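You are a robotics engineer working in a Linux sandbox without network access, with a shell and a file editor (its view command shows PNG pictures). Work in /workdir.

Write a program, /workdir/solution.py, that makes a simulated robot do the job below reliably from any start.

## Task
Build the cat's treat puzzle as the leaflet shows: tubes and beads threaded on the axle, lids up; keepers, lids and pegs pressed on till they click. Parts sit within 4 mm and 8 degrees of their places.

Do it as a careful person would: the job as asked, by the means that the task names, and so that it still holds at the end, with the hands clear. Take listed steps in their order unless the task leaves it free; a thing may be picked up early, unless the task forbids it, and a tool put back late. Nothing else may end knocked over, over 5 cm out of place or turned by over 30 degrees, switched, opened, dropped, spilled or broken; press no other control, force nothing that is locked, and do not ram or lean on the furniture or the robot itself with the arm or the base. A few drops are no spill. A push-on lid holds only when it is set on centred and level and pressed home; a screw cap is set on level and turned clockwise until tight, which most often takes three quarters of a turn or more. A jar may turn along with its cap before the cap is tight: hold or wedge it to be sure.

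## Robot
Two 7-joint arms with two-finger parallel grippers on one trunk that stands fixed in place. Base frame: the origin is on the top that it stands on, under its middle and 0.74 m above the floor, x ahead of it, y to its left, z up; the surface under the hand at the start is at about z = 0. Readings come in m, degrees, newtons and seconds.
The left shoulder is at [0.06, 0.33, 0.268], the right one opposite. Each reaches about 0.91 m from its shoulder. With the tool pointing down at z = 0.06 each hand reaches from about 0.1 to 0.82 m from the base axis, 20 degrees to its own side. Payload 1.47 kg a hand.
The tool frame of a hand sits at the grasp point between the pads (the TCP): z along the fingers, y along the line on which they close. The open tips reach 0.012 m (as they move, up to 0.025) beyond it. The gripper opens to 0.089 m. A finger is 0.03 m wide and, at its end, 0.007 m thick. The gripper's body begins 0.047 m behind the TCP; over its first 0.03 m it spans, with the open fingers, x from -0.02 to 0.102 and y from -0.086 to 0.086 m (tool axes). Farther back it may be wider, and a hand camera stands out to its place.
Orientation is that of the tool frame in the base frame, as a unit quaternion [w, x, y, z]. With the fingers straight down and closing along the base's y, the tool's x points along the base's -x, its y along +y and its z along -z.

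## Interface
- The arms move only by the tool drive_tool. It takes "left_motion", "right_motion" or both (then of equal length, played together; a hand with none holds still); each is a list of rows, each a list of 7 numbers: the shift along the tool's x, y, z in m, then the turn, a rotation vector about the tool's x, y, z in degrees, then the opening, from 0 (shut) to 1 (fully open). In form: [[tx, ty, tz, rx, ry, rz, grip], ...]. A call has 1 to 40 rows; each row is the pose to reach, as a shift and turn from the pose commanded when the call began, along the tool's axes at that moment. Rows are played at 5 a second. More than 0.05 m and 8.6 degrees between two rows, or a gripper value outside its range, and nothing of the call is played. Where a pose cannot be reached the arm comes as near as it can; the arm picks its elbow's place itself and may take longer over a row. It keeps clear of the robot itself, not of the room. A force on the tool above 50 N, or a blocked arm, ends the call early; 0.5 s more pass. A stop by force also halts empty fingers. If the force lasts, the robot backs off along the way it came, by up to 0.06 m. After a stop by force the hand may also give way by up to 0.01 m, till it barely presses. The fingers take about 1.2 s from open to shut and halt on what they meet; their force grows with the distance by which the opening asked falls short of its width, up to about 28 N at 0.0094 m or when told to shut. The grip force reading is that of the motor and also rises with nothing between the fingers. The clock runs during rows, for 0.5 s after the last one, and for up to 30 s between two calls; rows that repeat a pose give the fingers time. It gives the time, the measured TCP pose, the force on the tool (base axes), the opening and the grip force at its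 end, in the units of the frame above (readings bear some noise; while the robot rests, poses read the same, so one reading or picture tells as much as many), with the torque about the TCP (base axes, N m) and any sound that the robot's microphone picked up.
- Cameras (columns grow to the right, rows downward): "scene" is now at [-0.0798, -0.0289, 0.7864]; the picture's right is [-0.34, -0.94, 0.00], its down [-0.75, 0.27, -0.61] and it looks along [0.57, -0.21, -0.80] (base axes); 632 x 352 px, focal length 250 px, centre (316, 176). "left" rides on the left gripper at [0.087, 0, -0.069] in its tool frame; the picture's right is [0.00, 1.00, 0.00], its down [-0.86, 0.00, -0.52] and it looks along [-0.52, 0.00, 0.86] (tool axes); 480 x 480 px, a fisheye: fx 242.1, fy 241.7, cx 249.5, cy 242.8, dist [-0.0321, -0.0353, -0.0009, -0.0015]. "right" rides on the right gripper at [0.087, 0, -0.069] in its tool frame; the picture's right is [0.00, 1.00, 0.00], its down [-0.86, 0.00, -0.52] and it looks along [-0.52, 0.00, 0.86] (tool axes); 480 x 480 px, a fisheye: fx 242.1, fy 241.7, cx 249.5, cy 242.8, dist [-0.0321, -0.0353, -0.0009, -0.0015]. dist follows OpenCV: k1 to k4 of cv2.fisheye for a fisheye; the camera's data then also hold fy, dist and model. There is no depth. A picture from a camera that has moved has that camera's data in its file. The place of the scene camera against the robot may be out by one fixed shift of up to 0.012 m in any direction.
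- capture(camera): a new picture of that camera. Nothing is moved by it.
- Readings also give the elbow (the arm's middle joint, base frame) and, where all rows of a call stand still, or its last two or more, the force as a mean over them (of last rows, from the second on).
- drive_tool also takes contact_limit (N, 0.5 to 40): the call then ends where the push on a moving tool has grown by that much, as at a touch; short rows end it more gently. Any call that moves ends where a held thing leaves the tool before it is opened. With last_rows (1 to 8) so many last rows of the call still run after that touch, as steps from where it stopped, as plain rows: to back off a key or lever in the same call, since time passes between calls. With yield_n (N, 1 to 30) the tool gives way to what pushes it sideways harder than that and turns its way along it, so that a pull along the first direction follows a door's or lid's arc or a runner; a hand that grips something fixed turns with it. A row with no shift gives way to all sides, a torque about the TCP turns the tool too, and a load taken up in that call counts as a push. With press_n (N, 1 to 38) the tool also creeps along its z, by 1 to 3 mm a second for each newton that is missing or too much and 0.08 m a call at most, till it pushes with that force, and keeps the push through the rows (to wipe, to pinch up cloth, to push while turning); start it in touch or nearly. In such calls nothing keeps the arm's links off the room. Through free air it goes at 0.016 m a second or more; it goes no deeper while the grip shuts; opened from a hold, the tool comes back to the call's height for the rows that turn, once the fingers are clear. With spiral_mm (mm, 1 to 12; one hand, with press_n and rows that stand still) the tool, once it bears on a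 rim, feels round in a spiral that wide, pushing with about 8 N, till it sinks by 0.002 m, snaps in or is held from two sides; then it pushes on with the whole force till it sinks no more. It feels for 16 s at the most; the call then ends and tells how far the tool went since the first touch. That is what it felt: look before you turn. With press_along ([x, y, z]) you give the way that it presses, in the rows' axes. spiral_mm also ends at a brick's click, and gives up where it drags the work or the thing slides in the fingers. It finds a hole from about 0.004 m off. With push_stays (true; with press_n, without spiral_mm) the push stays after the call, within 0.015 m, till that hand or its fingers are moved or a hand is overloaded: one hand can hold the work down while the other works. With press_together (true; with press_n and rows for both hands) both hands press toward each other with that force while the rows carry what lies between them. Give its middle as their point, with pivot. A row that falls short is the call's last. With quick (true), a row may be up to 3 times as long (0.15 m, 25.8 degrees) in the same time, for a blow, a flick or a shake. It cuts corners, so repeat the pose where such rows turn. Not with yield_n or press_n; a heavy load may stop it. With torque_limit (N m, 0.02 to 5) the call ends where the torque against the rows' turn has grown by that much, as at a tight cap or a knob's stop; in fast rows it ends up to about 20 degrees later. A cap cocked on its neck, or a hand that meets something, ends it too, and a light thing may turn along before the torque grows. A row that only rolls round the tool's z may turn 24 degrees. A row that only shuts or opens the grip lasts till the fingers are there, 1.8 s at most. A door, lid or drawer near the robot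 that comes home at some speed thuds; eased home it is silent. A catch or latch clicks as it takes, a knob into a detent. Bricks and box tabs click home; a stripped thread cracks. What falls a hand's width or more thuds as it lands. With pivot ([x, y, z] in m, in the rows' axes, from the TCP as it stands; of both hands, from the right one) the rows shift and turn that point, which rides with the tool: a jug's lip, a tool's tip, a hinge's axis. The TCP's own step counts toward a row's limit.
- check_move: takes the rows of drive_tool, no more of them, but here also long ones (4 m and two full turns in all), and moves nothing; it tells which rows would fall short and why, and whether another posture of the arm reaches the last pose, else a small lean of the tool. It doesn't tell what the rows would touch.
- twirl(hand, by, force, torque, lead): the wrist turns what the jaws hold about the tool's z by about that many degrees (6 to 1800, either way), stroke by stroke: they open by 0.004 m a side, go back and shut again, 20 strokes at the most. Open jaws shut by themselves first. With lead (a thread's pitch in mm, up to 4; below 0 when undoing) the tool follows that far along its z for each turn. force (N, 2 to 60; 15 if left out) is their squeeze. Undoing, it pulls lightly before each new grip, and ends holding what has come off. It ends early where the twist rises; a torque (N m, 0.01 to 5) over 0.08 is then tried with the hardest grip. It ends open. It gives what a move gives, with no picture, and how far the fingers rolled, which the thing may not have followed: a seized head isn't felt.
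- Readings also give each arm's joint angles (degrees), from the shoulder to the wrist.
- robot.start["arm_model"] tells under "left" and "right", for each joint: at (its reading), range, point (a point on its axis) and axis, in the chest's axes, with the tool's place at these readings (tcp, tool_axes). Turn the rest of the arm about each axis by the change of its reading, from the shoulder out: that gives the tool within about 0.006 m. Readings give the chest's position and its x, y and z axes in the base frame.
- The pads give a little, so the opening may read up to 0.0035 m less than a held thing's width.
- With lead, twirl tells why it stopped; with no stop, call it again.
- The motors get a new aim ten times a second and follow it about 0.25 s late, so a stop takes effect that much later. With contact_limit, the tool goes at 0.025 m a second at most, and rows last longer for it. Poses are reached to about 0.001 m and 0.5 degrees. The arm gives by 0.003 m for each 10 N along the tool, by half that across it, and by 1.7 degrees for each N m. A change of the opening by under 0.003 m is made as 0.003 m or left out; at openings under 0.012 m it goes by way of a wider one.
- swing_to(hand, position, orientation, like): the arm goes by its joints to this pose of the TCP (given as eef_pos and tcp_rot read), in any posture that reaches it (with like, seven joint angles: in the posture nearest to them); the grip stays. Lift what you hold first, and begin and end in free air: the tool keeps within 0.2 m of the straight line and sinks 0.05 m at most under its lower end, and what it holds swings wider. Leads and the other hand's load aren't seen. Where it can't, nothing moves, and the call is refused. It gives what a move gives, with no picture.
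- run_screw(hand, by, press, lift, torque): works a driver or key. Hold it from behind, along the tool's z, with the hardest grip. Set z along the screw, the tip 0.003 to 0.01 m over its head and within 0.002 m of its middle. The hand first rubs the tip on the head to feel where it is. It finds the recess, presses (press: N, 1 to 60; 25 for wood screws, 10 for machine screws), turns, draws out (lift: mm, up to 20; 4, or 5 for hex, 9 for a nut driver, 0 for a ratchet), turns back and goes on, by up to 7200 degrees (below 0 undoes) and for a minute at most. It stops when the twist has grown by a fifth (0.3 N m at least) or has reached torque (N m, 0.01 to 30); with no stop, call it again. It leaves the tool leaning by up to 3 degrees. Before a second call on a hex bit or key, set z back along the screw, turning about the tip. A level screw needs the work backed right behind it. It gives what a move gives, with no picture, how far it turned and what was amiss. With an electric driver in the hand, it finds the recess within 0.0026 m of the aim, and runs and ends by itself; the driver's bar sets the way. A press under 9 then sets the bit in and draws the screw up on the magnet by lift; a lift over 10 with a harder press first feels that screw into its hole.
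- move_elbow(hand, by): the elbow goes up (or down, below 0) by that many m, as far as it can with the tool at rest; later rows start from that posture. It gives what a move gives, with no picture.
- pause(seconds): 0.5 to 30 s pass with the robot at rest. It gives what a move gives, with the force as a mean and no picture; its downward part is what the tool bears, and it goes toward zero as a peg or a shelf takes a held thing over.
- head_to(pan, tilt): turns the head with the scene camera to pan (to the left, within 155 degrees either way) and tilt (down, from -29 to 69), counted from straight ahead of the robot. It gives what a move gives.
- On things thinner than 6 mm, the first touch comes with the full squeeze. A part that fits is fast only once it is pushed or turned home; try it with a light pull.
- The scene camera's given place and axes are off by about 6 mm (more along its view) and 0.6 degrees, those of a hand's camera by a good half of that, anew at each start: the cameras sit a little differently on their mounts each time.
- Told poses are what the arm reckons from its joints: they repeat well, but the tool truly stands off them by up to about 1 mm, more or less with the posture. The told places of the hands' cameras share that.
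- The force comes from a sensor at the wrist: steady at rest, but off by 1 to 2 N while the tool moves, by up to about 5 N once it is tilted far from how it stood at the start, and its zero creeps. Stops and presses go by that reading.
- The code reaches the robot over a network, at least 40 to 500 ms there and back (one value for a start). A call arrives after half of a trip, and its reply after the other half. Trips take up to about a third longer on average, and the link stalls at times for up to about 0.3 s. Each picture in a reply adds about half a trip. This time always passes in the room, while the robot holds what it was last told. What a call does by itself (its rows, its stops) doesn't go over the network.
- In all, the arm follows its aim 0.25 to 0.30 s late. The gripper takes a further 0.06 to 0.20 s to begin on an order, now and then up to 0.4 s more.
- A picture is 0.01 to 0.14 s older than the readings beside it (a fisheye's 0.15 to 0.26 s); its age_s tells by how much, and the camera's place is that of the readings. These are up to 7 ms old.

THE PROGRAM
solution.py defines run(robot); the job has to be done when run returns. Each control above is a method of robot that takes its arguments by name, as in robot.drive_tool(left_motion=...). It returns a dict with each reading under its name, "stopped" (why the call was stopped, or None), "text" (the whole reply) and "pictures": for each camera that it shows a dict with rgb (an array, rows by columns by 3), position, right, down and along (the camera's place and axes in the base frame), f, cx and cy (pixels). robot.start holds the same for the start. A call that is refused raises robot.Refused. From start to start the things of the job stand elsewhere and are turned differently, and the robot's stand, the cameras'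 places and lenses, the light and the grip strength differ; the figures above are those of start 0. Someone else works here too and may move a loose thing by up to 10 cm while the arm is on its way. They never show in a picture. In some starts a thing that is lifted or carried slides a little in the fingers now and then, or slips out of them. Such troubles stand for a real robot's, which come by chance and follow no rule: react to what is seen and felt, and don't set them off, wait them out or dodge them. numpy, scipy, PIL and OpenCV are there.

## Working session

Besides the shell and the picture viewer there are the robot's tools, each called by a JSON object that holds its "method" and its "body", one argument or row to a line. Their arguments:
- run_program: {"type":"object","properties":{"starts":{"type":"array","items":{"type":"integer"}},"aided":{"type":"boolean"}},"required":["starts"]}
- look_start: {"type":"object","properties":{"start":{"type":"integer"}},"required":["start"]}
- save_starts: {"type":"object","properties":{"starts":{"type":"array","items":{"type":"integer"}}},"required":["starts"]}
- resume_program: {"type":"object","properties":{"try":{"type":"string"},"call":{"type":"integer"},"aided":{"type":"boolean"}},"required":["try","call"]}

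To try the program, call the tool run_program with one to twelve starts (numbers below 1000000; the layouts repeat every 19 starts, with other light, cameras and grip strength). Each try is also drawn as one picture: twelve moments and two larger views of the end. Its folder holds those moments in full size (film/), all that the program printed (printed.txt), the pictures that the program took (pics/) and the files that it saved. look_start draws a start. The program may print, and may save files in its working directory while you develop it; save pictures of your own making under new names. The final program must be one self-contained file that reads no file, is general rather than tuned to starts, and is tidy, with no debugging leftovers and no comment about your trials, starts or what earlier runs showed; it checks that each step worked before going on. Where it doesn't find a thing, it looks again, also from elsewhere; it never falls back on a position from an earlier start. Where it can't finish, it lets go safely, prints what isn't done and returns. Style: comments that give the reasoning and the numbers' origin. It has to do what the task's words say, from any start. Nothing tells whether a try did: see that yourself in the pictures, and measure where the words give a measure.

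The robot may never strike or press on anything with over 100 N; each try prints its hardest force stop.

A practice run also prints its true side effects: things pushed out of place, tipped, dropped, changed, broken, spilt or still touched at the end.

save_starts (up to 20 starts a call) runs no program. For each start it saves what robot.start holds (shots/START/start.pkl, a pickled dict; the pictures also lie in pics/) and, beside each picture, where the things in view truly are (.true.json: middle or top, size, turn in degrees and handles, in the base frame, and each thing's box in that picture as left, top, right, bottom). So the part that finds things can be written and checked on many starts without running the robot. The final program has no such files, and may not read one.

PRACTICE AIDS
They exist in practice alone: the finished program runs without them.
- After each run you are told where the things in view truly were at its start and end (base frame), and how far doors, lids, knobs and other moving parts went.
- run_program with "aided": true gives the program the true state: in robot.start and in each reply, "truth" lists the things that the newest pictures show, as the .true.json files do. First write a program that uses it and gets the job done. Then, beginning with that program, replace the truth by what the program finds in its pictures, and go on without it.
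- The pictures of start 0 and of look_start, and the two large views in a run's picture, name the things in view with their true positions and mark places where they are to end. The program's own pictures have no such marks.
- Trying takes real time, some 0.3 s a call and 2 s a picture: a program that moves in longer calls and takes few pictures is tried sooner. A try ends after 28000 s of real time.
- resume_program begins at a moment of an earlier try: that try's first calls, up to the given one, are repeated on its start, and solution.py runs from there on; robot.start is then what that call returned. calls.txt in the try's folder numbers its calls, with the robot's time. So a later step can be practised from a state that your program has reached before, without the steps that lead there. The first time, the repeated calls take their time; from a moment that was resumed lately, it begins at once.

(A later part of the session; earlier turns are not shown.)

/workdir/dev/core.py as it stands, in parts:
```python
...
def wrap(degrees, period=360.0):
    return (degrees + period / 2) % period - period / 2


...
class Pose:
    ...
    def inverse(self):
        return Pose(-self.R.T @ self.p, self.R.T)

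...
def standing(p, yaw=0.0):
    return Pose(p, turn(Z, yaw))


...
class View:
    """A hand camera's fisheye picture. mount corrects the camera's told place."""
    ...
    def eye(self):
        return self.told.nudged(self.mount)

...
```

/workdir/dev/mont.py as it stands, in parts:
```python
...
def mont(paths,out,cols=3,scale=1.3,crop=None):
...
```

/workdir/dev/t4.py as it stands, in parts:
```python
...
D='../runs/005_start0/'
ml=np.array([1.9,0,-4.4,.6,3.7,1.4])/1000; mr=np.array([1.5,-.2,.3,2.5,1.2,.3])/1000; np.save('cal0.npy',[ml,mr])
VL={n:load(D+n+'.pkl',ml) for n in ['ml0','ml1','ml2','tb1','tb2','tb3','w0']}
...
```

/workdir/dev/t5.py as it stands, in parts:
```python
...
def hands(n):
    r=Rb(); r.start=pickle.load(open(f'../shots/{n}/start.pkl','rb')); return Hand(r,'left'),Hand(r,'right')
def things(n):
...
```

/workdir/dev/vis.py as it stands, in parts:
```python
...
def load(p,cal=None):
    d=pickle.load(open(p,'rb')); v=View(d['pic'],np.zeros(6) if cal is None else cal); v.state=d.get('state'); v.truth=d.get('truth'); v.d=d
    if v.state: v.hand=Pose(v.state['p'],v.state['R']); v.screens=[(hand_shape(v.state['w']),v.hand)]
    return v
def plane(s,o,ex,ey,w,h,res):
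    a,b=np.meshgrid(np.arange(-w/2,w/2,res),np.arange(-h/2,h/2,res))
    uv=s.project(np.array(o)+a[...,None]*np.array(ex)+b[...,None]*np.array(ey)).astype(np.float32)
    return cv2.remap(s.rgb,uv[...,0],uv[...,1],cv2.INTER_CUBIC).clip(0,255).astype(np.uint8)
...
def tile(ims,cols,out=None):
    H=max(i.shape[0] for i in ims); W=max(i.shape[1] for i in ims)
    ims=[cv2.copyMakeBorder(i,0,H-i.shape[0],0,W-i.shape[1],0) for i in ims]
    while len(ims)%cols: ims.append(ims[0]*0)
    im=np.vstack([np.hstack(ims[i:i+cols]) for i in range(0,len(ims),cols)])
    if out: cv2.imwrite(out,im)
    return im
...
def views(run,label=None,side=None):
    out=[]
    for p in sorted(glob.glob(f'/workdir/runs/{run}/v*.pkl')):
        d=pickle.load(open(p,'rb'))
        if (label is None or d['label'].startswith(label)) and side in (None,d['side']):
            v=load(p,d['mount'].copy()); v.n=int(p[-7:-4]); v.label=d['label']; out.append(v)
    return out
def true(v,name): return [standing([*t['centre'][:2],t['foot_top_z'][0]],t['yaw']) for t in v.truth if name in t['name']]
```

View /workdir/start0/pics/000_scene.png

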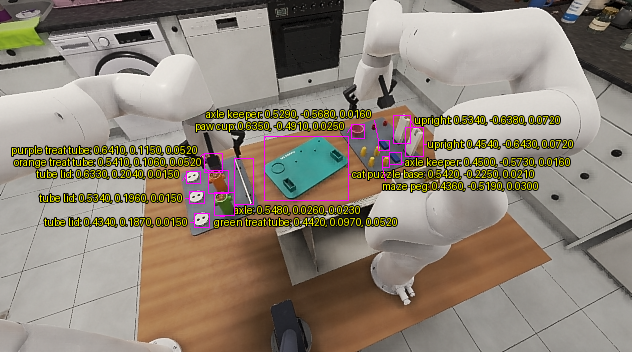

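```bash
cd /workdir; ls runs/003_start0 runs/004_start0 runs/005_start0 runs/006_start0 runs/002_start1 runs/008_start1| head -150; cat dev/mont.py; cd dev; python -c "
from vis import *
for r in ('009_start1','009_start3'):
    print(r,[(v.n,v.d['side'][0],v.label) for v in views(r)])
"
```

```text
runs/002_start1:
pics

runs/003_start0:
calls.txt
film
film.png
leaf0.pkl
leaf1.pkl
pics
printed.txt
scene1.pkl
solution.py

runs/004_start0:
axle.pkl
base0.pkl
base1.pkl
base2.pkl
bead.pkl
bead2.pkl
calls.txt
film
film.png
l0.pkl
lid.pkl
peg.pkl
pics
printed.txt
r0.pkl
solution.py
tube1.pkl
tube2.pkl
upr_in.pkl
upr_out.pkl
upr_top.pkl

runs/005_start0:
calls.txt
cl0.pkl
cl1.pkl
cl2.pkl
cl3.pkl
cl4.pkl
cr0.pkl
cr1.pkl
cr2.pkl
cr3.pkl
cr4.pkl
cr5.pkl
cup1.pkl
film
film.png
kp.pkl
ml0.pkl
ml1.pkl
ml2.pkl
pics
printed.txt
ring1.pkl
sock1.pkl
sock2.pkl
solution.py
stud1.pkl
tb1.pkl
tb2.pkl
tb3.pkl
upA.pkl
upA2.pkl
upB.pkl
w0.pkl
w10.pkl
w20.pkl
w40.pkl
w60.pkl

runs/006_start0:
ax0.pkl
ax1.pkl
ax2.pkl
ax3.pkl
ax4.pkl
calls.txt
film
film.png
pegin.pkl
pegseat.pkl
pics
printed.txt
solution.py
upin-1.pkl
upin1.pkl
upseat-1.pkl
upseat1.pkl

runs/008_start1:
calls.txt
film
film.png
pics
printed.txt
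solution.py
import pickle,sys,cv2,numpy as np
def load(p): return pickle.load(open(p,'rb'))
def mont(paths,out,cols=3,scale=1.3,crop=None):
    ims=[]
    for p in paths:
        im=load(p)['pic']['rgb'][:,:,::-1].copy() if p.endswith('.pkl') else cv2.imread(p)
        if crop: im=im[crop[1]:crop[3],crop[0]:crop[2]]
        im=cv2.resize(im,None,fx=scale,fy=scale,interpolation=cv2.INTER_CUBIC)
        cv2.putText(im,p.split('/')[-1][:-4],(5,20),0,0.6,(0,255,255),2); ims.append(im)
    H=max(i.shape[0] for i in ims); W=max(i.shape[1] for i in ims)
    ims=[cv2.copyMakeBorder(i,0,H-i.shape[0],0,W-i.shape[1],0) for i in ims]
    while len(ims)%cols: ims.append(ims[0]*0)
    cv2.imwrite(out,np.vstack([np.hstack(ims[i:i+cols]) for i in range(0,len(ims),cols)]))
009_start1 [(1, 'r', 'cal'), (2, 'r', 'cal'), (3, 'r', 'cal'), (4, 'r', 'cal'), (5, 'r', 'cal'), (6, 'r', 'right mat'), (7, 'r', 'top upright'), (8, 'r', 'hover upright'), (9, 'r', 'lifted upright'), (10, 'r', 'over upright'), (11, 'r', 'seated upright'), (12, 'r', 'set upright'), (13, 'r', 'top upright'), (14, 'r', 'hover upright'), (15, 'r', 'lifted upright'), (16, 'r', 'over upright'), (17, 'r', 'seated upright'), (18, 'r', 'set upright'), (19, 'l', 'cal'), (20, 'l', 'cal'), (21, 'l', 'cal'), (22, 'l', 'cal'), (23, 'l', 'cal'), (24, 'l', 'left mat'), (25, 'l', 'hover green'), (26, 'l', 'lifted green'), (27, 'l', 'over green'), (28, 'l', 'set green'), (29, 'l', 'hover axle'), (30, 'l', 'lifted axle'), (31, 'l', 'station axle'), (32, 'r', 'hover keeper'), (33, 'r', 'lifted keeper'), (34, 'r', 'over keeper'), (35, 'r', 'seated keeper'), (36, 'r', 'set keeper'), (37, 'r', 'pressed keeper'), (38, 'r', 'hover keeper'), (39, 'r', 'lifted keeper'), (40, 'r', 'over keeper'), (41, 'r', 'seated keeper'), (42, 'r', 'set keeper'),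 (43, 'r', 'pressed keeper'), (44, 'l', 'station axle'), (45, 'r', 'hover peg'), (46, 'r', 'lifted peg'), (47, 'r', 'over peg'), (48, 'r', 'seated peg'), (49, 'r', 'set peg'), (50, 'r', 'pressed peg'), (51, 'r', 'hover peg'), (52, 'r', 'lifted peg'), (53, 'r', 'over peg'), (54, 'r', 'seated peg'), (55, 'r', 'set peg'), (56, 'r', 'pressed peg'), (57, 'r', 'hover cup'), (58, 'r', 'lifted cup'), (59, 'r', 'over cup'), (60, 'r', 'seated cup'), (61, 'r', 'set cup'), (62, 'l', 'station axle')]
009_start3 [(1, 'r', 'cal'), (2, 'r', 'cal'), (3, 'r', 'cal'), (4, 'r', 'cal'), (5, 'r', 'cal'), (6, 'r', 'right mat'), (7, 'r', 'top upright'), (8, 'r', 'hover upright'), (9, 'r', 'lifted upright'), (10, 'r', 'over upright'), (11, 'r', 'seated upright'), (12, 'r', 'set upright'), (13, 'r', 'top upright'), (14, 'r', 'hover upright'), (15, 'r', 'lifted upright'), (16, 'r', 'over upright'), (17, 'r', 'seated upright'), (18, 'r', 'set upright'), (19, 'l', 'cal'), (20, 'l', 'cal'), (21, 'l', 'cal'), (22, 'l', 'cal'), (23, 'l', 'cal'), (24, 'l', 'left mat'), (25, 'l', 'hover green'), (26, 'l', 'lifted green'), (27, 'l', 'over green'), (28, 'l', 'set green'), (29, 'l', 'hover axle'), (30, 'l', 'lifted axle'), (31, 'l', 'station axle'), (32, 'r', 'hover keeper'), (33, 'r', 'lifted keeper'), (34, 'r', 'over keeper'), (35, 'r', 'seated keeper'), (36, 'r', 'set keeper'), (37, 'r', 'pressed keeper'), (38, 'r', 'hover keeper'), (39, 'r', 'lifted keeper'), (40, 'r', 'over keeper'), (41, 'r', 'seated keeper'), (42, 'r', 'set keeper'), (43, 'r', 'pressed keeper'), (44, 'l', 'station axle'), (45, 'r', 'hover peg'), (46, 'r', 'lifted peg'), (47, 'r', 'over peg'), (48, 'r', 'seated peg'), (49, 'r', 'set peg'), (50, 'r', 'pressed peg'), (51, 'r', 'hover peg'), (52, 'r', 'lifted peg'), (53, 'r', 'over peg'),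 (54, 'r', 'seated peg'), (55, 'r', 'set peg'), (56, 'r', 'pressed peg'), (57, 'r', 'hover cup'), (58, 'r', 'lifted cup'), (59, 'r', 'over cup'), (60, 'r', 'seated cup'), (61, 'r', 'set cup'), (62, 'l', 'station axle')]
```

```bash
cd /workdir/dev; python -c "
from mont import *
mont(['../runs/003_start0/leaf0.pkl','../runs/003_start0/leaf1.pkl'],'../v/a.png',2,2.0)
mont(['../runs/009_start1/v%03d.pkl'%n for n in (6,24,25,29,31,62)],'../v/b.png',3,1.2)
"; cat e2.py e1.py | head -50
```

```text
CAMP=np.array([0.087,0,-0.069]); CAMA=np.array([-0.52,0,0.855])
def run(robot):
    b=Bot(robot)
    arms={h:Arm(robot.start['arm_model'][h]) for h in('left','right')}
    def sw(h,p,R):
        q,e=arms[h].ik(np.array(p),R,[0,10,0,90,0,80,0])
        b.swing(h,p,R,like=[float(x) for x in q])
    F=Rz(180)@DOWN
    sw('left',[0.45,0.12,0.28],F)
    sw('right',[0.47,-0.45,0.28],F)
    def look(h,name,tgt,dist,yaw,pitch):
        R=Rz(yaw)@Ry(pitch)@F
        p=np.array(tgt)-R@CAMA*dist-R@CAMP
        b.move(h,p,R); b.snap(h,name)
    look('right','r0',[0.53,-0.57,0.02],0.27,0,-20)
    look('right','upr_top',[0.50,-0.64,0.136],0.16,0,0)
    look('right','upr_in',[0.49,-0.64,0.12],0.17,90,10)
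    look('right','upr_out',[0.49,-0.64,0.12],0.17,-90,10)
    b.move('right',[0.6,-0.55,0.22],F)
    look('right','bead',[0.64,-0.58,0.02],0.15,0,0)
    look('right','bead2',[0.64,-0.58,0.02],0.15,70,0)
    look('right','peg',[0.48,-0.51,0.02],0.18,70,0)
    b.move('right',[0.5,-0.4,0.2],F)
    look('right','base0',[0.54,-0.225,0.02],0.27,0,-20)
    look('right','base1',[0.52,-0.33,0.02],0.17,0,-10)
    look('right','base2',[0.52,-0.13,0.02],0.17,0,-10)
    b.move('right',[0.5,-0.4,0.25],F)
    look('left','l0',[0.54,0.11,0.02],0.30,0,-20)
    look('left','tube1',[0.54,0.106,0.08],0.17,0,0)
    look('left','tube2',[0.54,0.106,0.07],0.18,90,25)
    look('left','lid',[0.534,0.196,0.015],0.15,0,0)
    b.move('left',[0.5,0.15,0.2],F)
    look('left','axle',[0.548,0.026,0.02],0.17,0,0)
def run(robot):
    b=Bot(robot)
    print([k for k in dir(robot) if not k.startswith('_')])
    print(robot.start.get('truth'))
    r=b.move('right',[0.50,-0.30,0.30],DOWN)
    print(r['text'])
    print({k:v for k,v in r.items() if k not in('text','pictures','truth')})
    b.move('left',[0.45,0.25,0.30],DOWN)
    r=robot.capture(camera='right'); print(r['text'], list(r))
    # camera looking at the leaflet: tool pitched back toward the robot
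    b.move('right',[0.50,-0.27,0.25],Ry(50)@DOWN); b.snap('right','leaf0')
    b.move('right',[0.50,-0.27,0.20],Ry(80)@DOWN); b.snap('right','leaf1')
    b.snap('scene','scene1')
```

View /workdir/v/a.png

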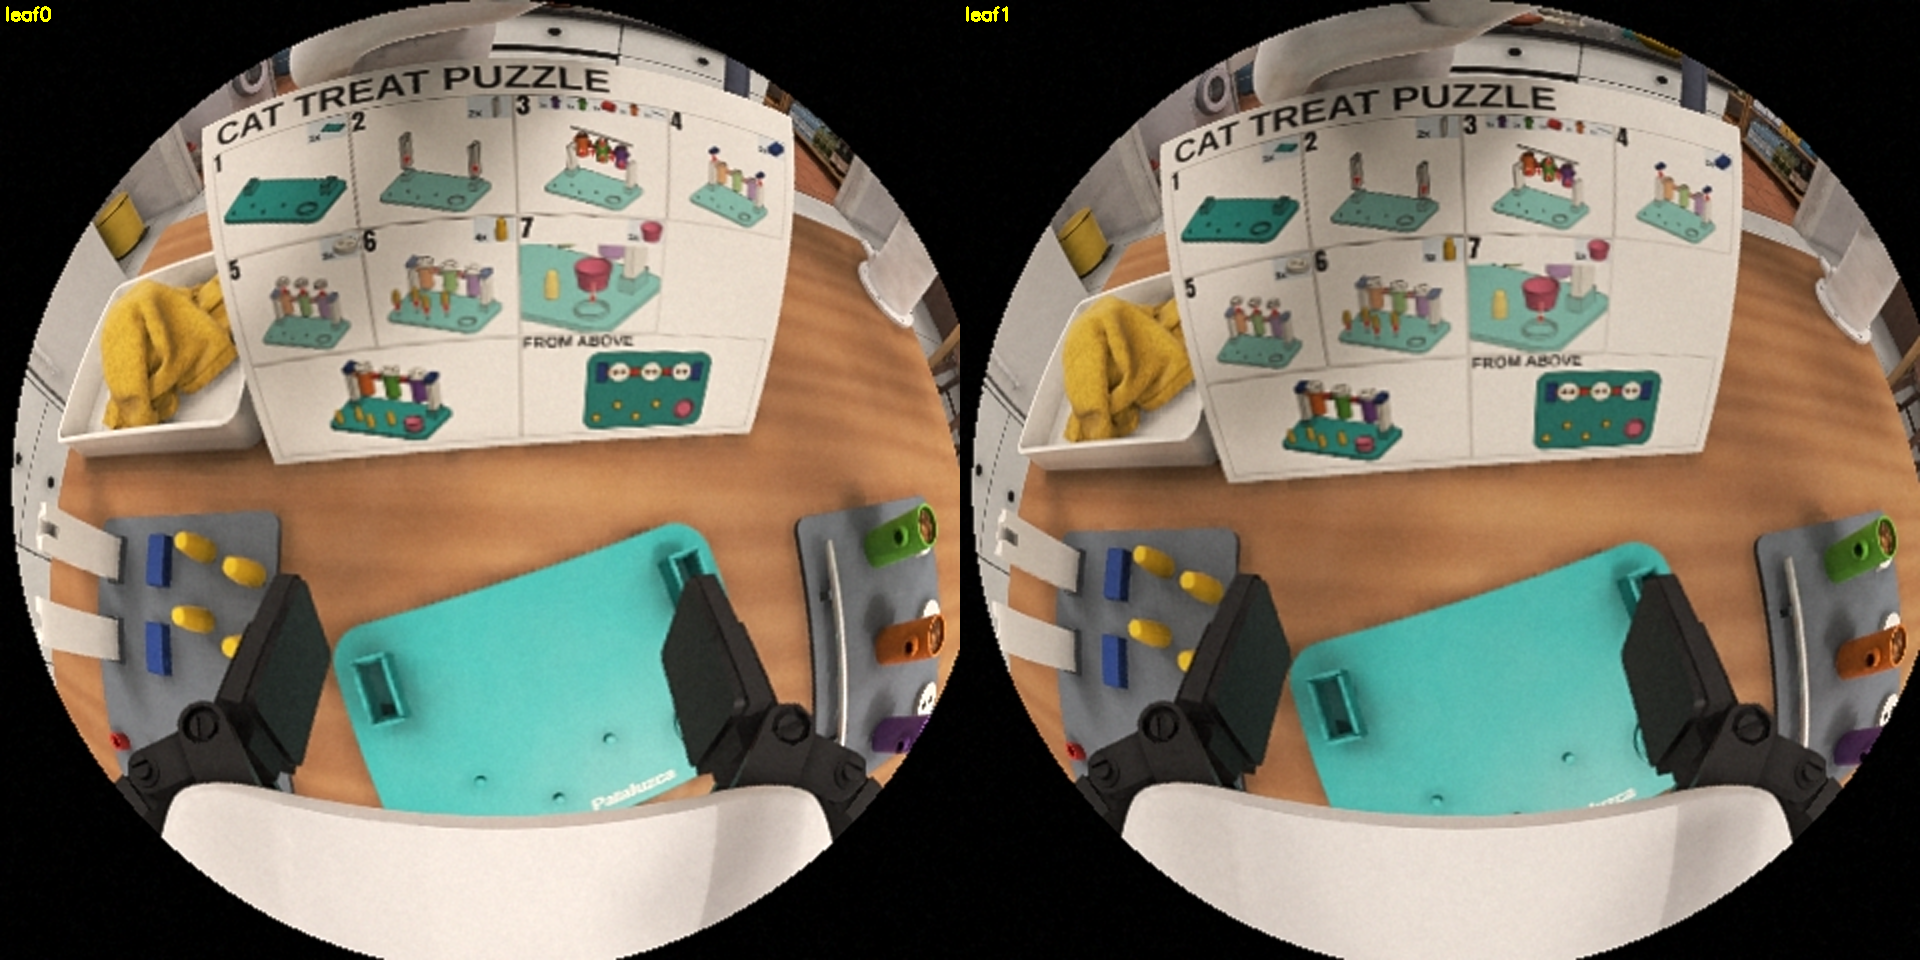

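View /workdir/v/b.png

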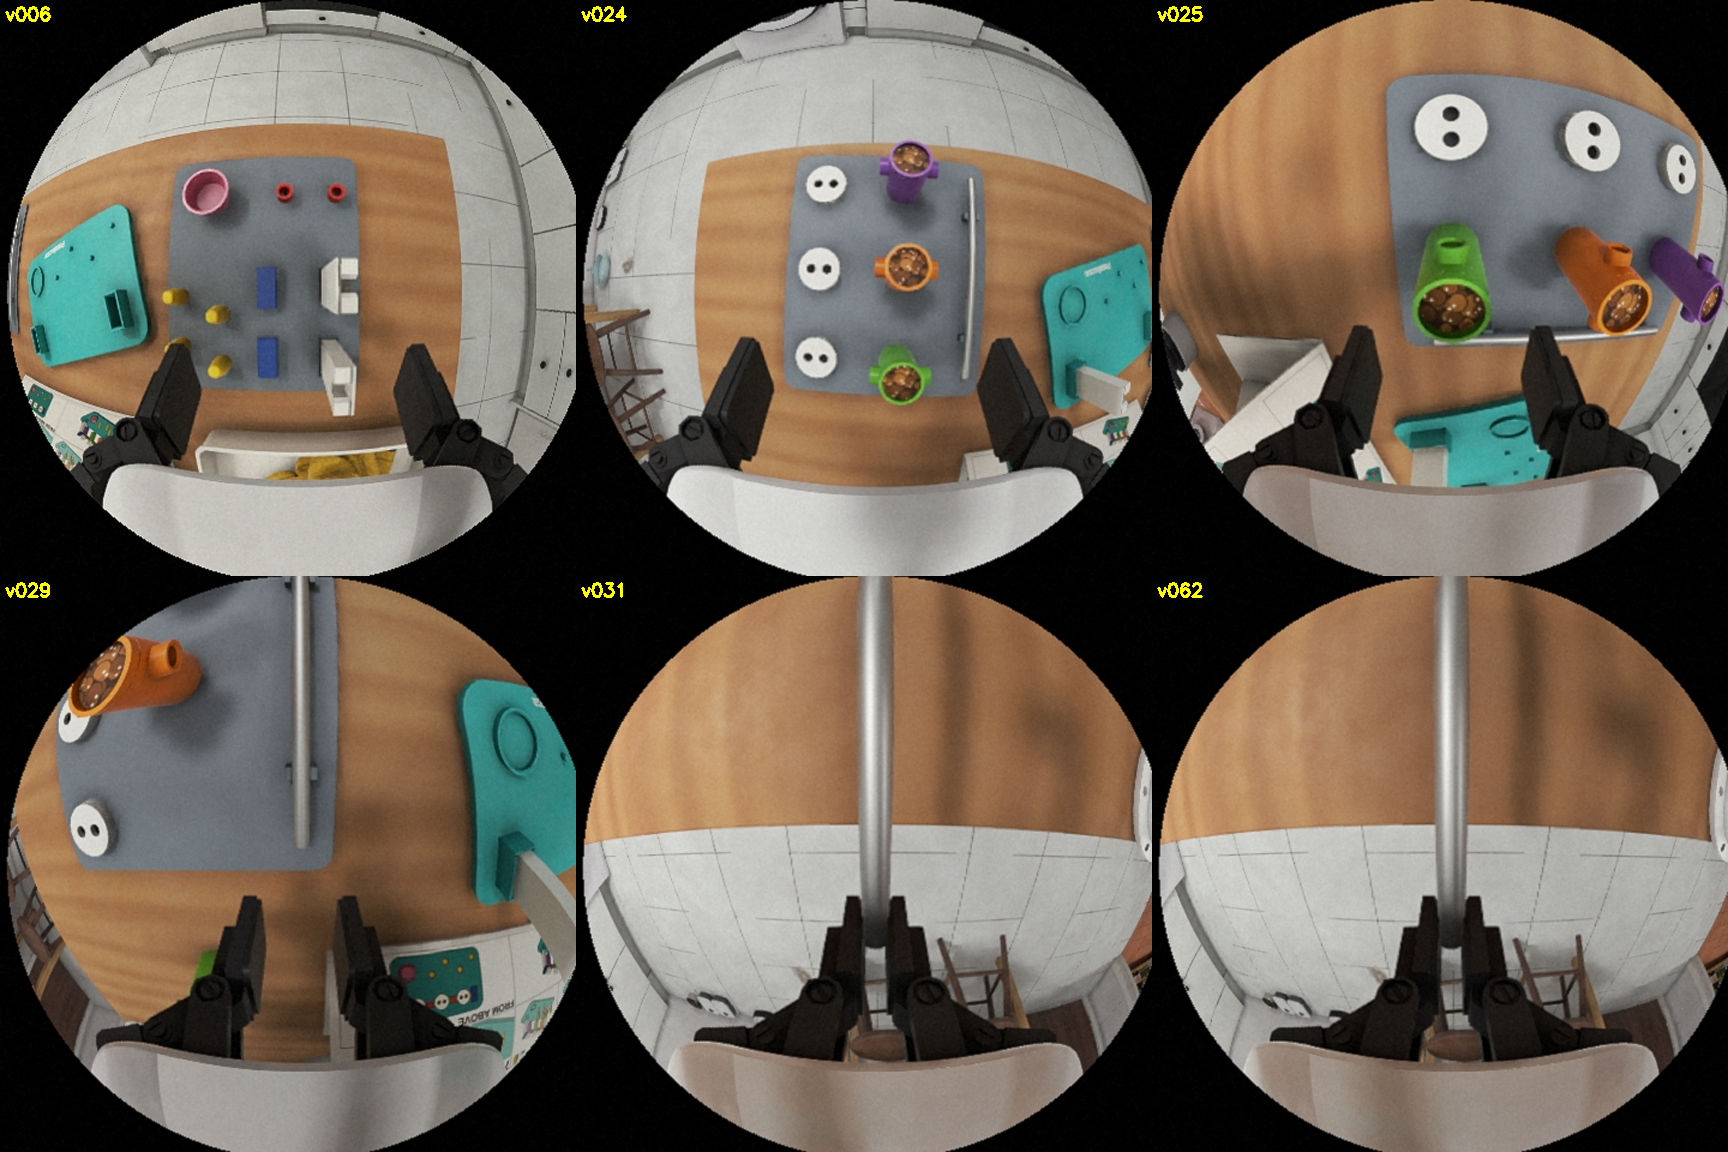

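```bash
cd /workdir/dev; cat > t9.py <<'E'
from vis import *
cal=np.load('cal0.npy',allow_pickle=True); print(cal)
ims=[]
def crop(p,c,s,size=500):
    im=pickle.load(open(p,'rb'))['pic']['rgb'][:,:,::-1]
    M=np.array([[s,0,size/2-s*c[0]],[0,s,size/2-s*c[1]]],float); im=cv2.warpAffine(im,M,(size,size),flags=cv2.INTER_CUBIC); cv2.putText(im,p[8:],(5,18),0,0.5,(0,255,255),2); return im
for p in ['005_start0/tb1','005_start0/tb2','005_start0/tb3','004_start0/tube2','005_start0/upA','005_start0/upA2','004_start0/upr_top','004_start0/lid']:
    ims.append(crop(f'../runs/{p}.pkl',(250,243),2.2,450))
ims.append(crop('../runs/009_start1/v026.pkl',(250,280),1.6,450)); ims.append(crop('../runs/009_start1/v009.pkl',(250,280),1.6,450)); ims.append(crop('../runs/009_start1/v033.pkl',(250,280),2.2,450)); ims.append(crop('../runs/009_start1/v046.pkl',(250,280),2.2,450))
tile(ims,4,'../v/a.png')
E
python t9.py
```

```text
[[ 0.0019  0.     -0.0044  0.0006  0.0037  0.0014]
 [ 0.0015 -0.0002  0.0003  0.0025  0.0012  0.0003]]
```

View /workdir/v/a.png

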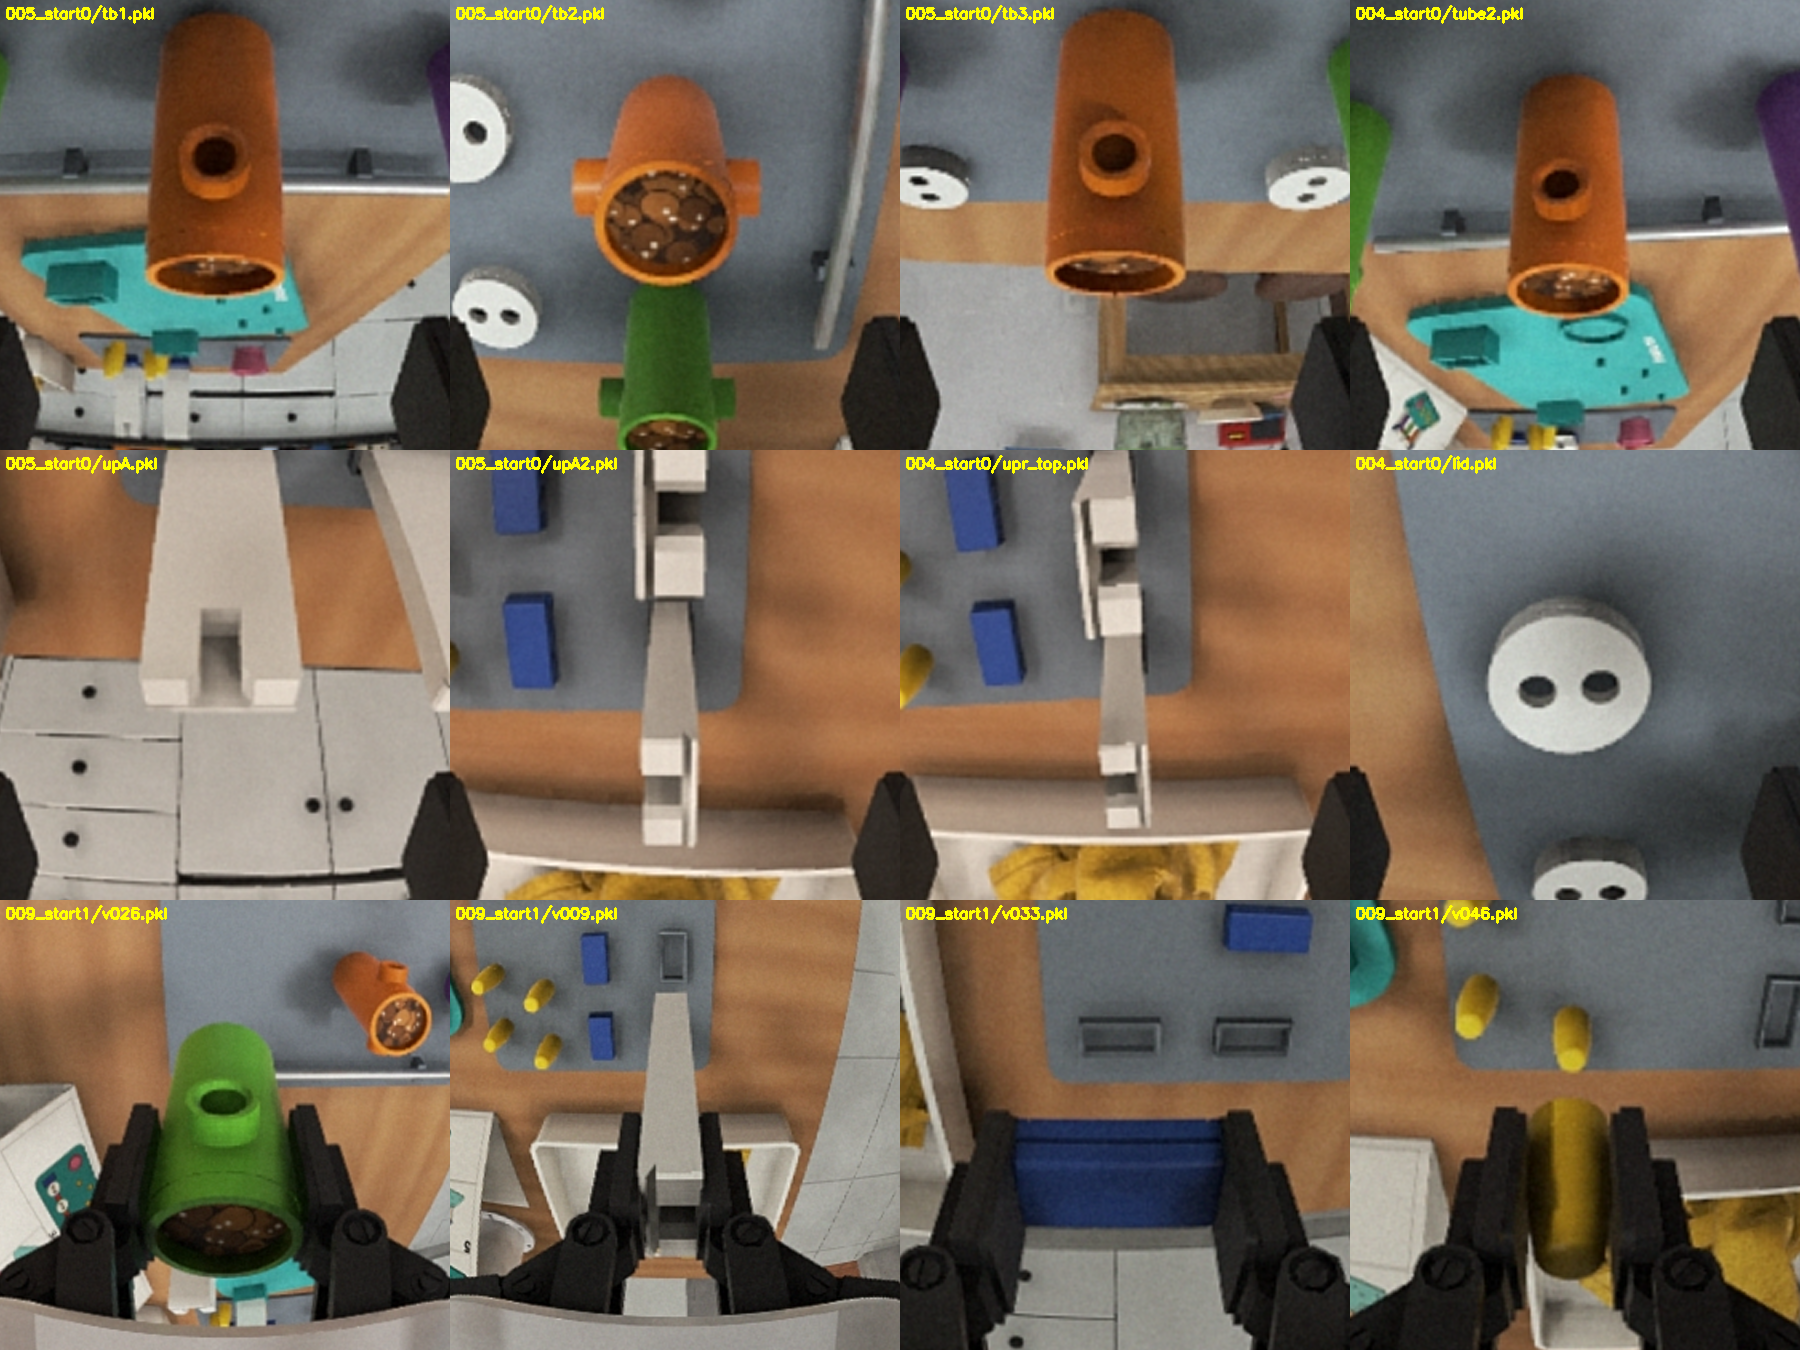

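```bash
cd /workdir/dev; cat > t9.py <<'E'
from vis import *
ims=[]
def strip(v,label):
    T=[t for t in v.truth if t['name']=='axle']
    if not T: return
    A=standing(T[0]['centre'],wrap(T[0]['yaw'],180))
    im=plane(v,A.p,A.R[:,0],-A.R[:,1],0.29,0.05,0.0005)[:,:,::-1].copy()
    for x in(-.1175,.1175): cv2.line(im,(int((x+.145)/.0005),0),(int((x+.145)/.0005),25),(0,0,255))
    cv2.putText(im,label+str((A.inverse()*v.eye.p).round(2)),(35,12),0,0.4,(0,255,255),1); ims.append(im)
for r in (1,2,3):
    for v in views(f'009_start{r}',side='left'):
        if v.label in('left mat','hover axle') or (v.label=='cal' and v.n%5 in(0,4)): strip(v,f'{r} {v.n} {v.label}')
for n in range(4,25):
    s=pickle.load(open(f'../shots/{n}/start.pkl','rb')); v=View(s['pictures']['left'],np.zeros(6)); v.truth=json.load(open(f'../shots/{n}/pics/000_left.true.json'))['things']; strip(v,f's{n}')
tile(ims[:36],3,'../v/a.png')
E
python t9.py
```

```text
(no output)
```

View /workdir/v/a.png

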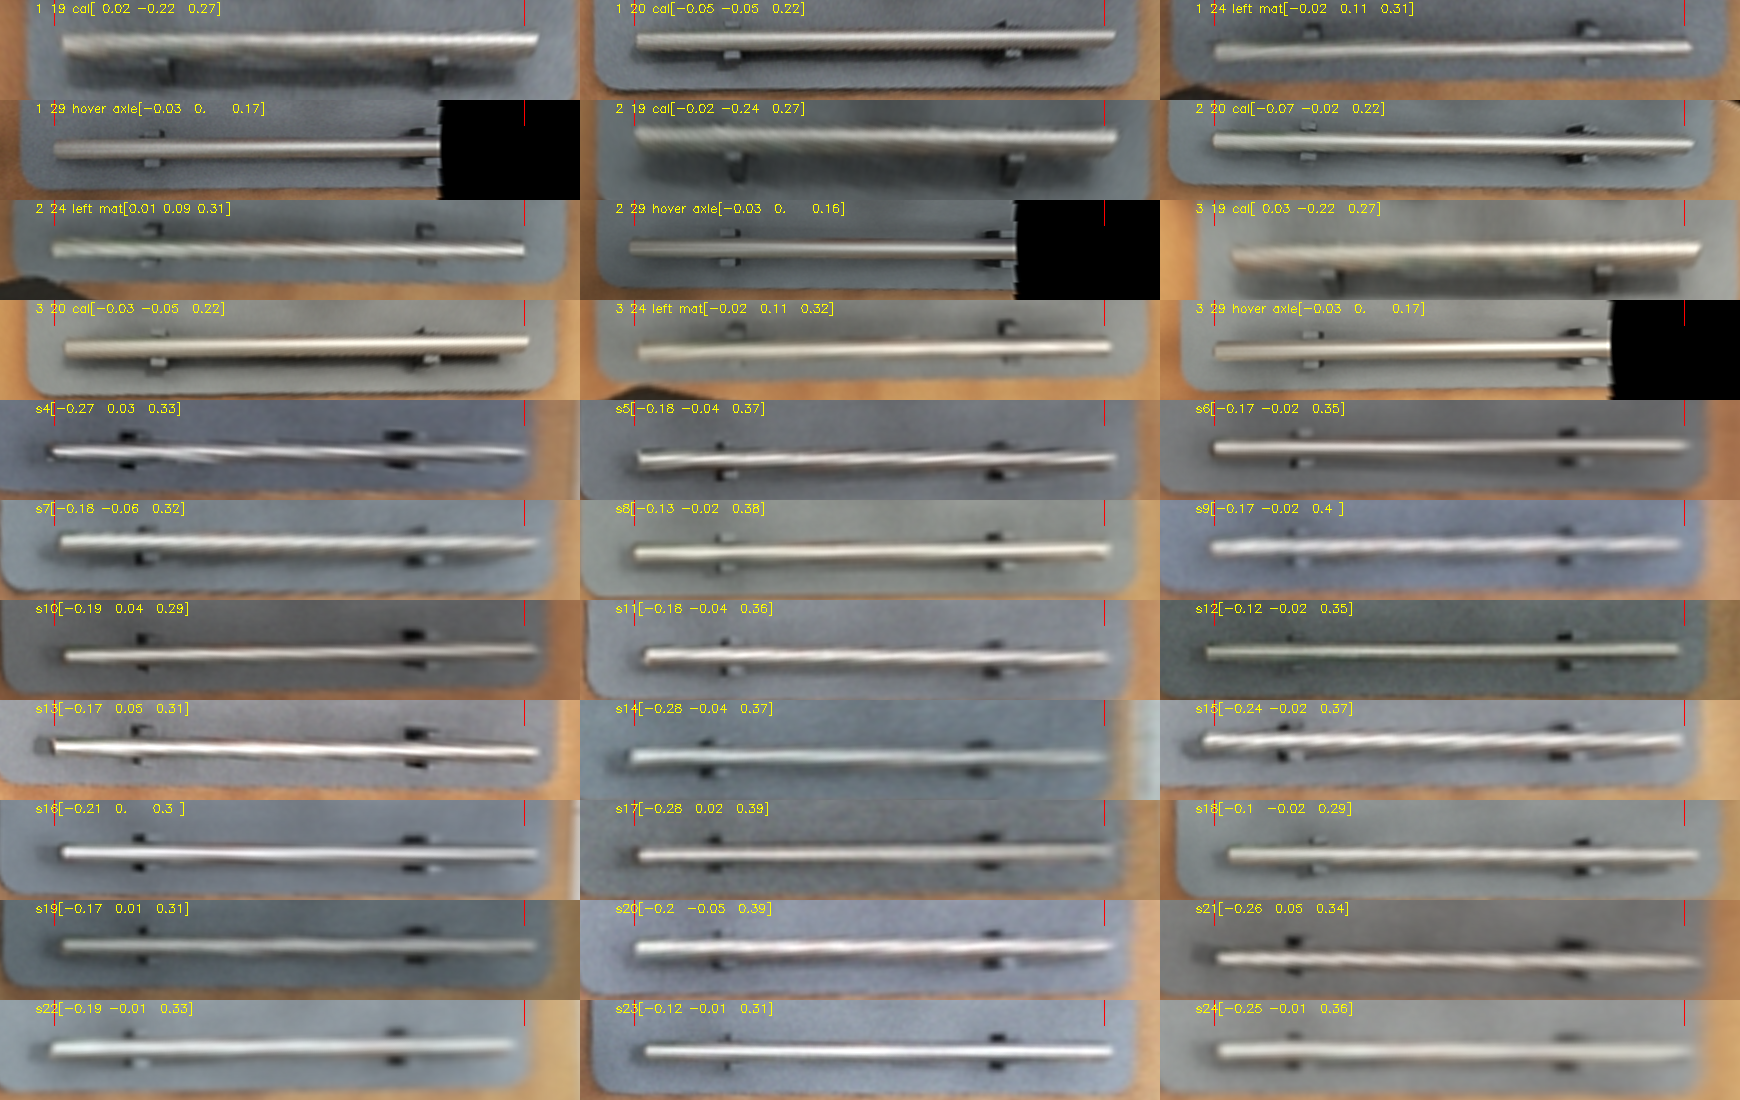

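```bash
cd /workdir/dev; grep -h "truth" ../runs/009_start2/printed.txt | head -40 | cut -c1-110; grep -h -A12 "LOST\|MOVED" ../runs/009_start2/printed.txt | cut -c1-200 | head -30; grep -h -B1 -A12 " touch r" ../runs/009_start1/printed.txt | cut -c1-130 | sed -n 20,62p
```

```text
      truth upright [0.53, -0.62, 0.223] yaw -84.0 tilt 0
      truth upright [0.422, -0.099, 0.132] yaw -75.0 tilt 0
      truth upright [0.423, -0.1, 0.079] yaw -75.0 tilt 0
      truth upright [0.449, -0.628, 0.224] yaw 96.0 tilt 1
      truth upright [0.482, -0.325, 0.13] yaw 104.0 tilt 0
      truth upright [0.481, -0.324, 0.079] yaw 105.0 tilt 0
      truth green treat tube [0.452, 0.108, 0.181] yaw 99.0 tilt 1
      truth green treat tube [0.319, 0.121, 0.055] yaw 89.0 tilt 1
      truth green treat tube [0.321, 0.119, 0.044] yaw 89.0 tilt 0
      truth axle [0.564, 0.043, 0.186] yaw 9.0 tilt 0
      truth axle [0.32, 0.283, 0.068] yaw -90.0 tilt 0
      truth axle keeper [0.441, -0.559, 0.194] yaw 96.0 tilt 0
      truth axle keeper [0.42, -0.102, 0.177] yaw 104.0 tilt 0
      truth axle keeper [0.425, -0.099, 0.145] yaw 104.0 tilt 1
      truth maze peg [0.442, -0.451, 0.03] yaw 96.0 tilt 0
      truth maze peg [0.487, -0.499, 0.03] yaw 96.0 tilt 0
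      truth axle keeper [0.423, -0.101, 0.145] yaw 104.0 tilt 0
      truth axle keeper [0.573, -0.576, 0.016] yaw 96.0 tilt 0
      truth axle keeper [0.573, -0.576, 0.194] yaw 96.0 tilt 1
      truth axle keeper [0.48, -0.323, 0.175] yaw 105.0 tilt 0
      truth axle keeper [0.482, -0.324, 0.145] yaw 105.0 tilt 1
      truth axle keeper [0.48, -0.323, 0.144] yaw 105.0 tilt 0
      truth maze peg [0.596, -0.298, 0.037] yaw 110.0 tilt 2
      truth maze peg [0.426, -0.505, 0.168] yaw 96.0 tilt 2
      truth maze peg [0.5, -0.414, 0.014] yaw -33.0 tilt 113
      truth axle [0.32, 0.283, 0.065] yaw -90.0 tilt 1
      truth paw cup [0.624, -0.47, 0.191] yaw 96.0 tilt 0
      truth paw cup [0.524, -0.089, 0.061] yaw 111.0 tilt 0
      truth paw cup [0.526, -0.089, 0.032] yaw 111.0 tilt 0
  MOVED keeper [ 51. -25.   0.]
   pic 39 r hover keeper t=226.2
  hover fit keeper [-0.7656  1.087   0.    ] -0.4 0.91
 down r [ 0.5724 -0.5749  0.0307] err [0.2 0.  0.2] [-0.   0.2  0. ] F [ 0.2 -0.3 -0.1] w 0.0585 J [  10.   43.  -42.  103.   37.   49. -145.] {'time': 229.7}
 grip r [ 0.5723 -0.5747  0.0314] err [0.1 0.2 0.9] [-0.1  0.1  0.2] F [1.  0.  2.3] w 0.0468 J [  11.   43.  -43.  103.   38.   49. -145.] {'time': 231.9}
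 lifted r [ 0.5725 -0.5751  0.2106]  F [ 0.1 -0.3 -0.2] w 0.0468 J [  16.   28.  -52.   94.   24.   70. -137.] {'time': 235.3}
   pic 40 r lifted keeper t=235.3
      truth axle keeper [0.573, -0.576, 0.194] yaw 96.0 tilt 1
 over r [ 0.4791 -0.3222  0.1901] err [-0.5  0.2 -1.3] [-0.2  0.3 -0.2] F [ 0.2  0.  -0.2] w 0.0468 J [ 48. -10. -46. 131.  -9.  57. -97.] {'time': 238.2}
   pic 41 r over keeper t=238.2
      truth axle keeper [0.48, -0.323, 0.175] yaw 105.0 tilt 0
  base [-0.4234  0.2071  0.    ] -0.0 0.91
  keeper settle0 r [ 0.4791 -0.3236  0.1698] err [-0.1 -1.4  0.4] [ 0.1 -0.5  0.4] F [ 0.2 -0.1  0.1] w 0.0468 J [ 48.  -8. -46. 133.  -8.  52. -99.] {'time': 239.6}
--
  LOST peg
   pic 54 r lost t=336.5
      truth maze peg [0.5, -0.414, 0.014] yaw -33.0 tilt 113
   pic 55 r lost t=338.5
      truth axle [0.32, 0.283, 0.065] yaw -90.0 tilt 1
   pic 56 r hover cup t=341.5
  hover fit cup [-0.5427  1.1904  0.    ] 0.0 0.99
 down r [ 0.623  -0.4689  0.0441] err [-0.5 -0.1  0.1] [-0.1  0.2 -0.2] F [ 0.1 -0.1  0. ] w 0.0723 J [ 15.  40. -33. 100.  28.  49. -31.] {'time': 344.9}
 grip r [ 0.6231 -0.469   0.0443] err [-0.4 -0.2  0.3] [-0.1  0.2 -0.2] F [ 0.  -0.1  0.2] w 0.0551 J [ 15.  40. -33. 100.  28.  49. -31.] {'time': 346.6}
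 lifted r [ 0.6223 -0.4699  0.2108]  F [ 0.2  0.  -0.3] w 0.0551 J [ 18.  27. -40.  90.  18.  69. -25.] {'time': 349.9}
   pic 57 r lifted cup t=349.9
      truth paw cup [0.624, -0.47, 0.191] yaw 96.0 tilt 0
 over r [ 0.5228 -0.0896  0.0802] err [-0.6 -1.  -2.1] [-0.1 -0.2  0.1] F [ 0.3 -0.1 -0.1] w 0.0551 J [ 51.  23. -25. 116.  13.  44.   4.] {'time': 353.9}
   step2 r [ 0.4983 -0.3695  0.1353]  F [-6.5 -0.7 16.1] w 0.016 J [  99.   -8. -103.  131.  -11.   48.  -12.] {'time': 93.8}
   step3 r [ 0.4986 -0.3695  0.1354]  F [-8.5 -0.3 21.2] w 0.016 J [ 100.   -9. -104.  130.  -12.   49.  -11.] {'time': 95.2}
   pic 17 r seated upright t=95.2
      truth upright [0.498, -0.369, 0.079] yaw 105.0 tilt 0
   pic 18 r set upright t=100.1
   pic 19 l cal t=106.8
   pic 20 l cal t=111.2
   pic 21 l cal t=113.7
   pic 22 l cal t=119.1
   pic 23 l cal t=121.8
--
  keeper settle2 r [ 0.4382 -0.1487  0.1692] err [-0.1 -0.6 -0.7] [0.1 0.1 0. ] F [-0.2 -0.1 -0.1] w 0.0468 J [ 118.   38. -102.  
 touch r [ 0.4386 -0.1491  0.1611] err [ 0.3 -1.   4.7] [-0.1 -0.2  0. ] F [-0.4 -0.1  0.6] w 0.0468 J [ 118.   38. -100.  131.   
   step0 r [ 0.439  -0.1488  0.161 ]  F [-0.9  0.1  4.1] w 0.0468 J [ 118.   38. -100.  131.   42.   64. -112.] {'time': 190.4}
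   step1 r [ 0.4392 -0.1483  0.1607]  F [-1.4 -0.1  8.1] w 0.0468 J [ 118.   38. -100.  131.   42.   64. -112.] {'time': 191.8}
   step2 r [ 0.44   -0.149   0.1608]  F [-3.4 -0.8 13.2] w 0.0468 J [ 117.   38. -100.  131.   42.   64. -112.] {'time': 193.2}
   pic 35 r seated keeper t=193.2
      truth axle keeper [0.44, -0.149, 0.145] yaw 105.0 tilt 0
      truth maze peg [0.455, -0.458, 0.03] yaw 90.0 tilt 0
   pic 36 r set keeper t=197.6
 finger r [ 0.4391 -0.1473  0.1768] err [0.9 0.1 5.5] [0.2 0.  0.1] F [-0.3  0.   0.7] w 0.0 J [ 119.   38. -102.  129.   41.   66
   step0 r [ 0.439  -0.1478  0.1767]  F [-0.1  0.1  5.5] w 0.0 J [ 119.   38. -103.  130.   41.   66. -111.] {'time': 204.0}
   step1 r [ 0.4394 -0.1476  0.1766]  F [-0.8 -0.1 11.5] w 0.0 J [ 119.   38. -103.  130.   41.   66. -111.] {'time': 205.4}
   step2 r [ 0.4398 -0.1481  0.1763]  F [-1.5 -0.2 17.4] w 0.0 J [ 119.   38. -103.  130.   41.   66. -111.] {'time': 206.7}
   step3 r [ 0.44   -0.148   0.1762]  F [-3.2 -0.3 23.3] w 0.0 J [ 119.   38. -103.  130.   41.   66. -111.] {'time': 208.1}
--
  keeper settle2 r [ 0.4982 -0.3695  0.1689] err [ 0.4  0.5 -0.4] [ 0.3 -0.1 -0.4] F [-0.3 -0.2 -0.1] w 0.0468 J [  89.   14.  -97
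 touch r [ 0.498  -0.3703  0.1607] err [ 0.2 -0.3  4.9] [ 0.3 -0.1  0.2] F [-0.5  0.1  1.3] w 0.0468 J [  87.   12.  -94.  129.   
   step0 r [ 0.4991 -0.3704  0.1607]  F [-1.1 -0.2  4.9] w 0.0468 J [  86.   12.  -94.  129.   16.   53. -123.] {'time': 239.0}
   step1 r [ 0.4993 -0.371   0.1607]  F [-2.7 -0.2  9.9] w 0.0468 J [  86.   12.  -93.  129.   16.   53. -123.] {'time': 240.4}
   step2 r [ 0.4996 -0.3715  0.1606]  F [-3.5 -0.2 13.9] w 0.0468 J [  86.   12.  -93.  129.   16.   53. -123.] {'time': 241.8}
   pic 41 r seated keeper t=241.8
      truth axle keeper [0.5, -0.371, 0.145] yaw 105.0 tilt 0
   pic 42 r set keeper t=246.1
      truth axle keeper [0.498, -0.369, 0.145] yaw 105.0 tilt 0
 finger r [ 0.4983 -0.3696  0.1767] err [0.6 0.1 5.4] [-0.1 -0.1  0.2] F [-0.1  0.3  1.4] w 0.0 J [  92.   14. -100.  128.   17.  
   step0 r [ 0.4986 -0.3699  0.1765]  F [-0.7  0.5  6.6] w 0.0 J [  91.   14.  -99.  128.   17.   56. -123.] {'time': 252.6}
   step1 r [ 0.4989 -0.3705  0.1764]  F [-1.3  0.5 12.9] w 0.0 J [  91.   14.  -99.  128.   17.   56. -123.] {'time': 254.0}
   step2 r [ 0.4995 -0.3707  0.1764]  F [-3.   0.  19.1] w 0.0 J [  90.   14.  -99.  128.   16.   56. -122.] {'time': 255.4}
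   step3 r [ 0.4993 -0.3708  0.1751]  F [-3.5  0.2 23.5] w 0.0 J [  91.   14.  -99.  128.   16.   55. -123.] {'time': 256.7, 'hear
--
  peg settle1 r [ 0.6113 -0.3441  0.0625] err [0.2 0.1 0.1] [ 0.1 -0.1 -0.1] F [-0.1  0.   0.3] w 0.0207 J [ 50.  49. -62. 105.  5
 touch r [ 0.6121 -0.3439  0.0572] err [1.  0.3 7.8] [ 0.  -0.2  0.2] F [-0.1 -0.1  0.4] w 0.0207 J [ 50.  49. -62. 105.  51.  59.
```

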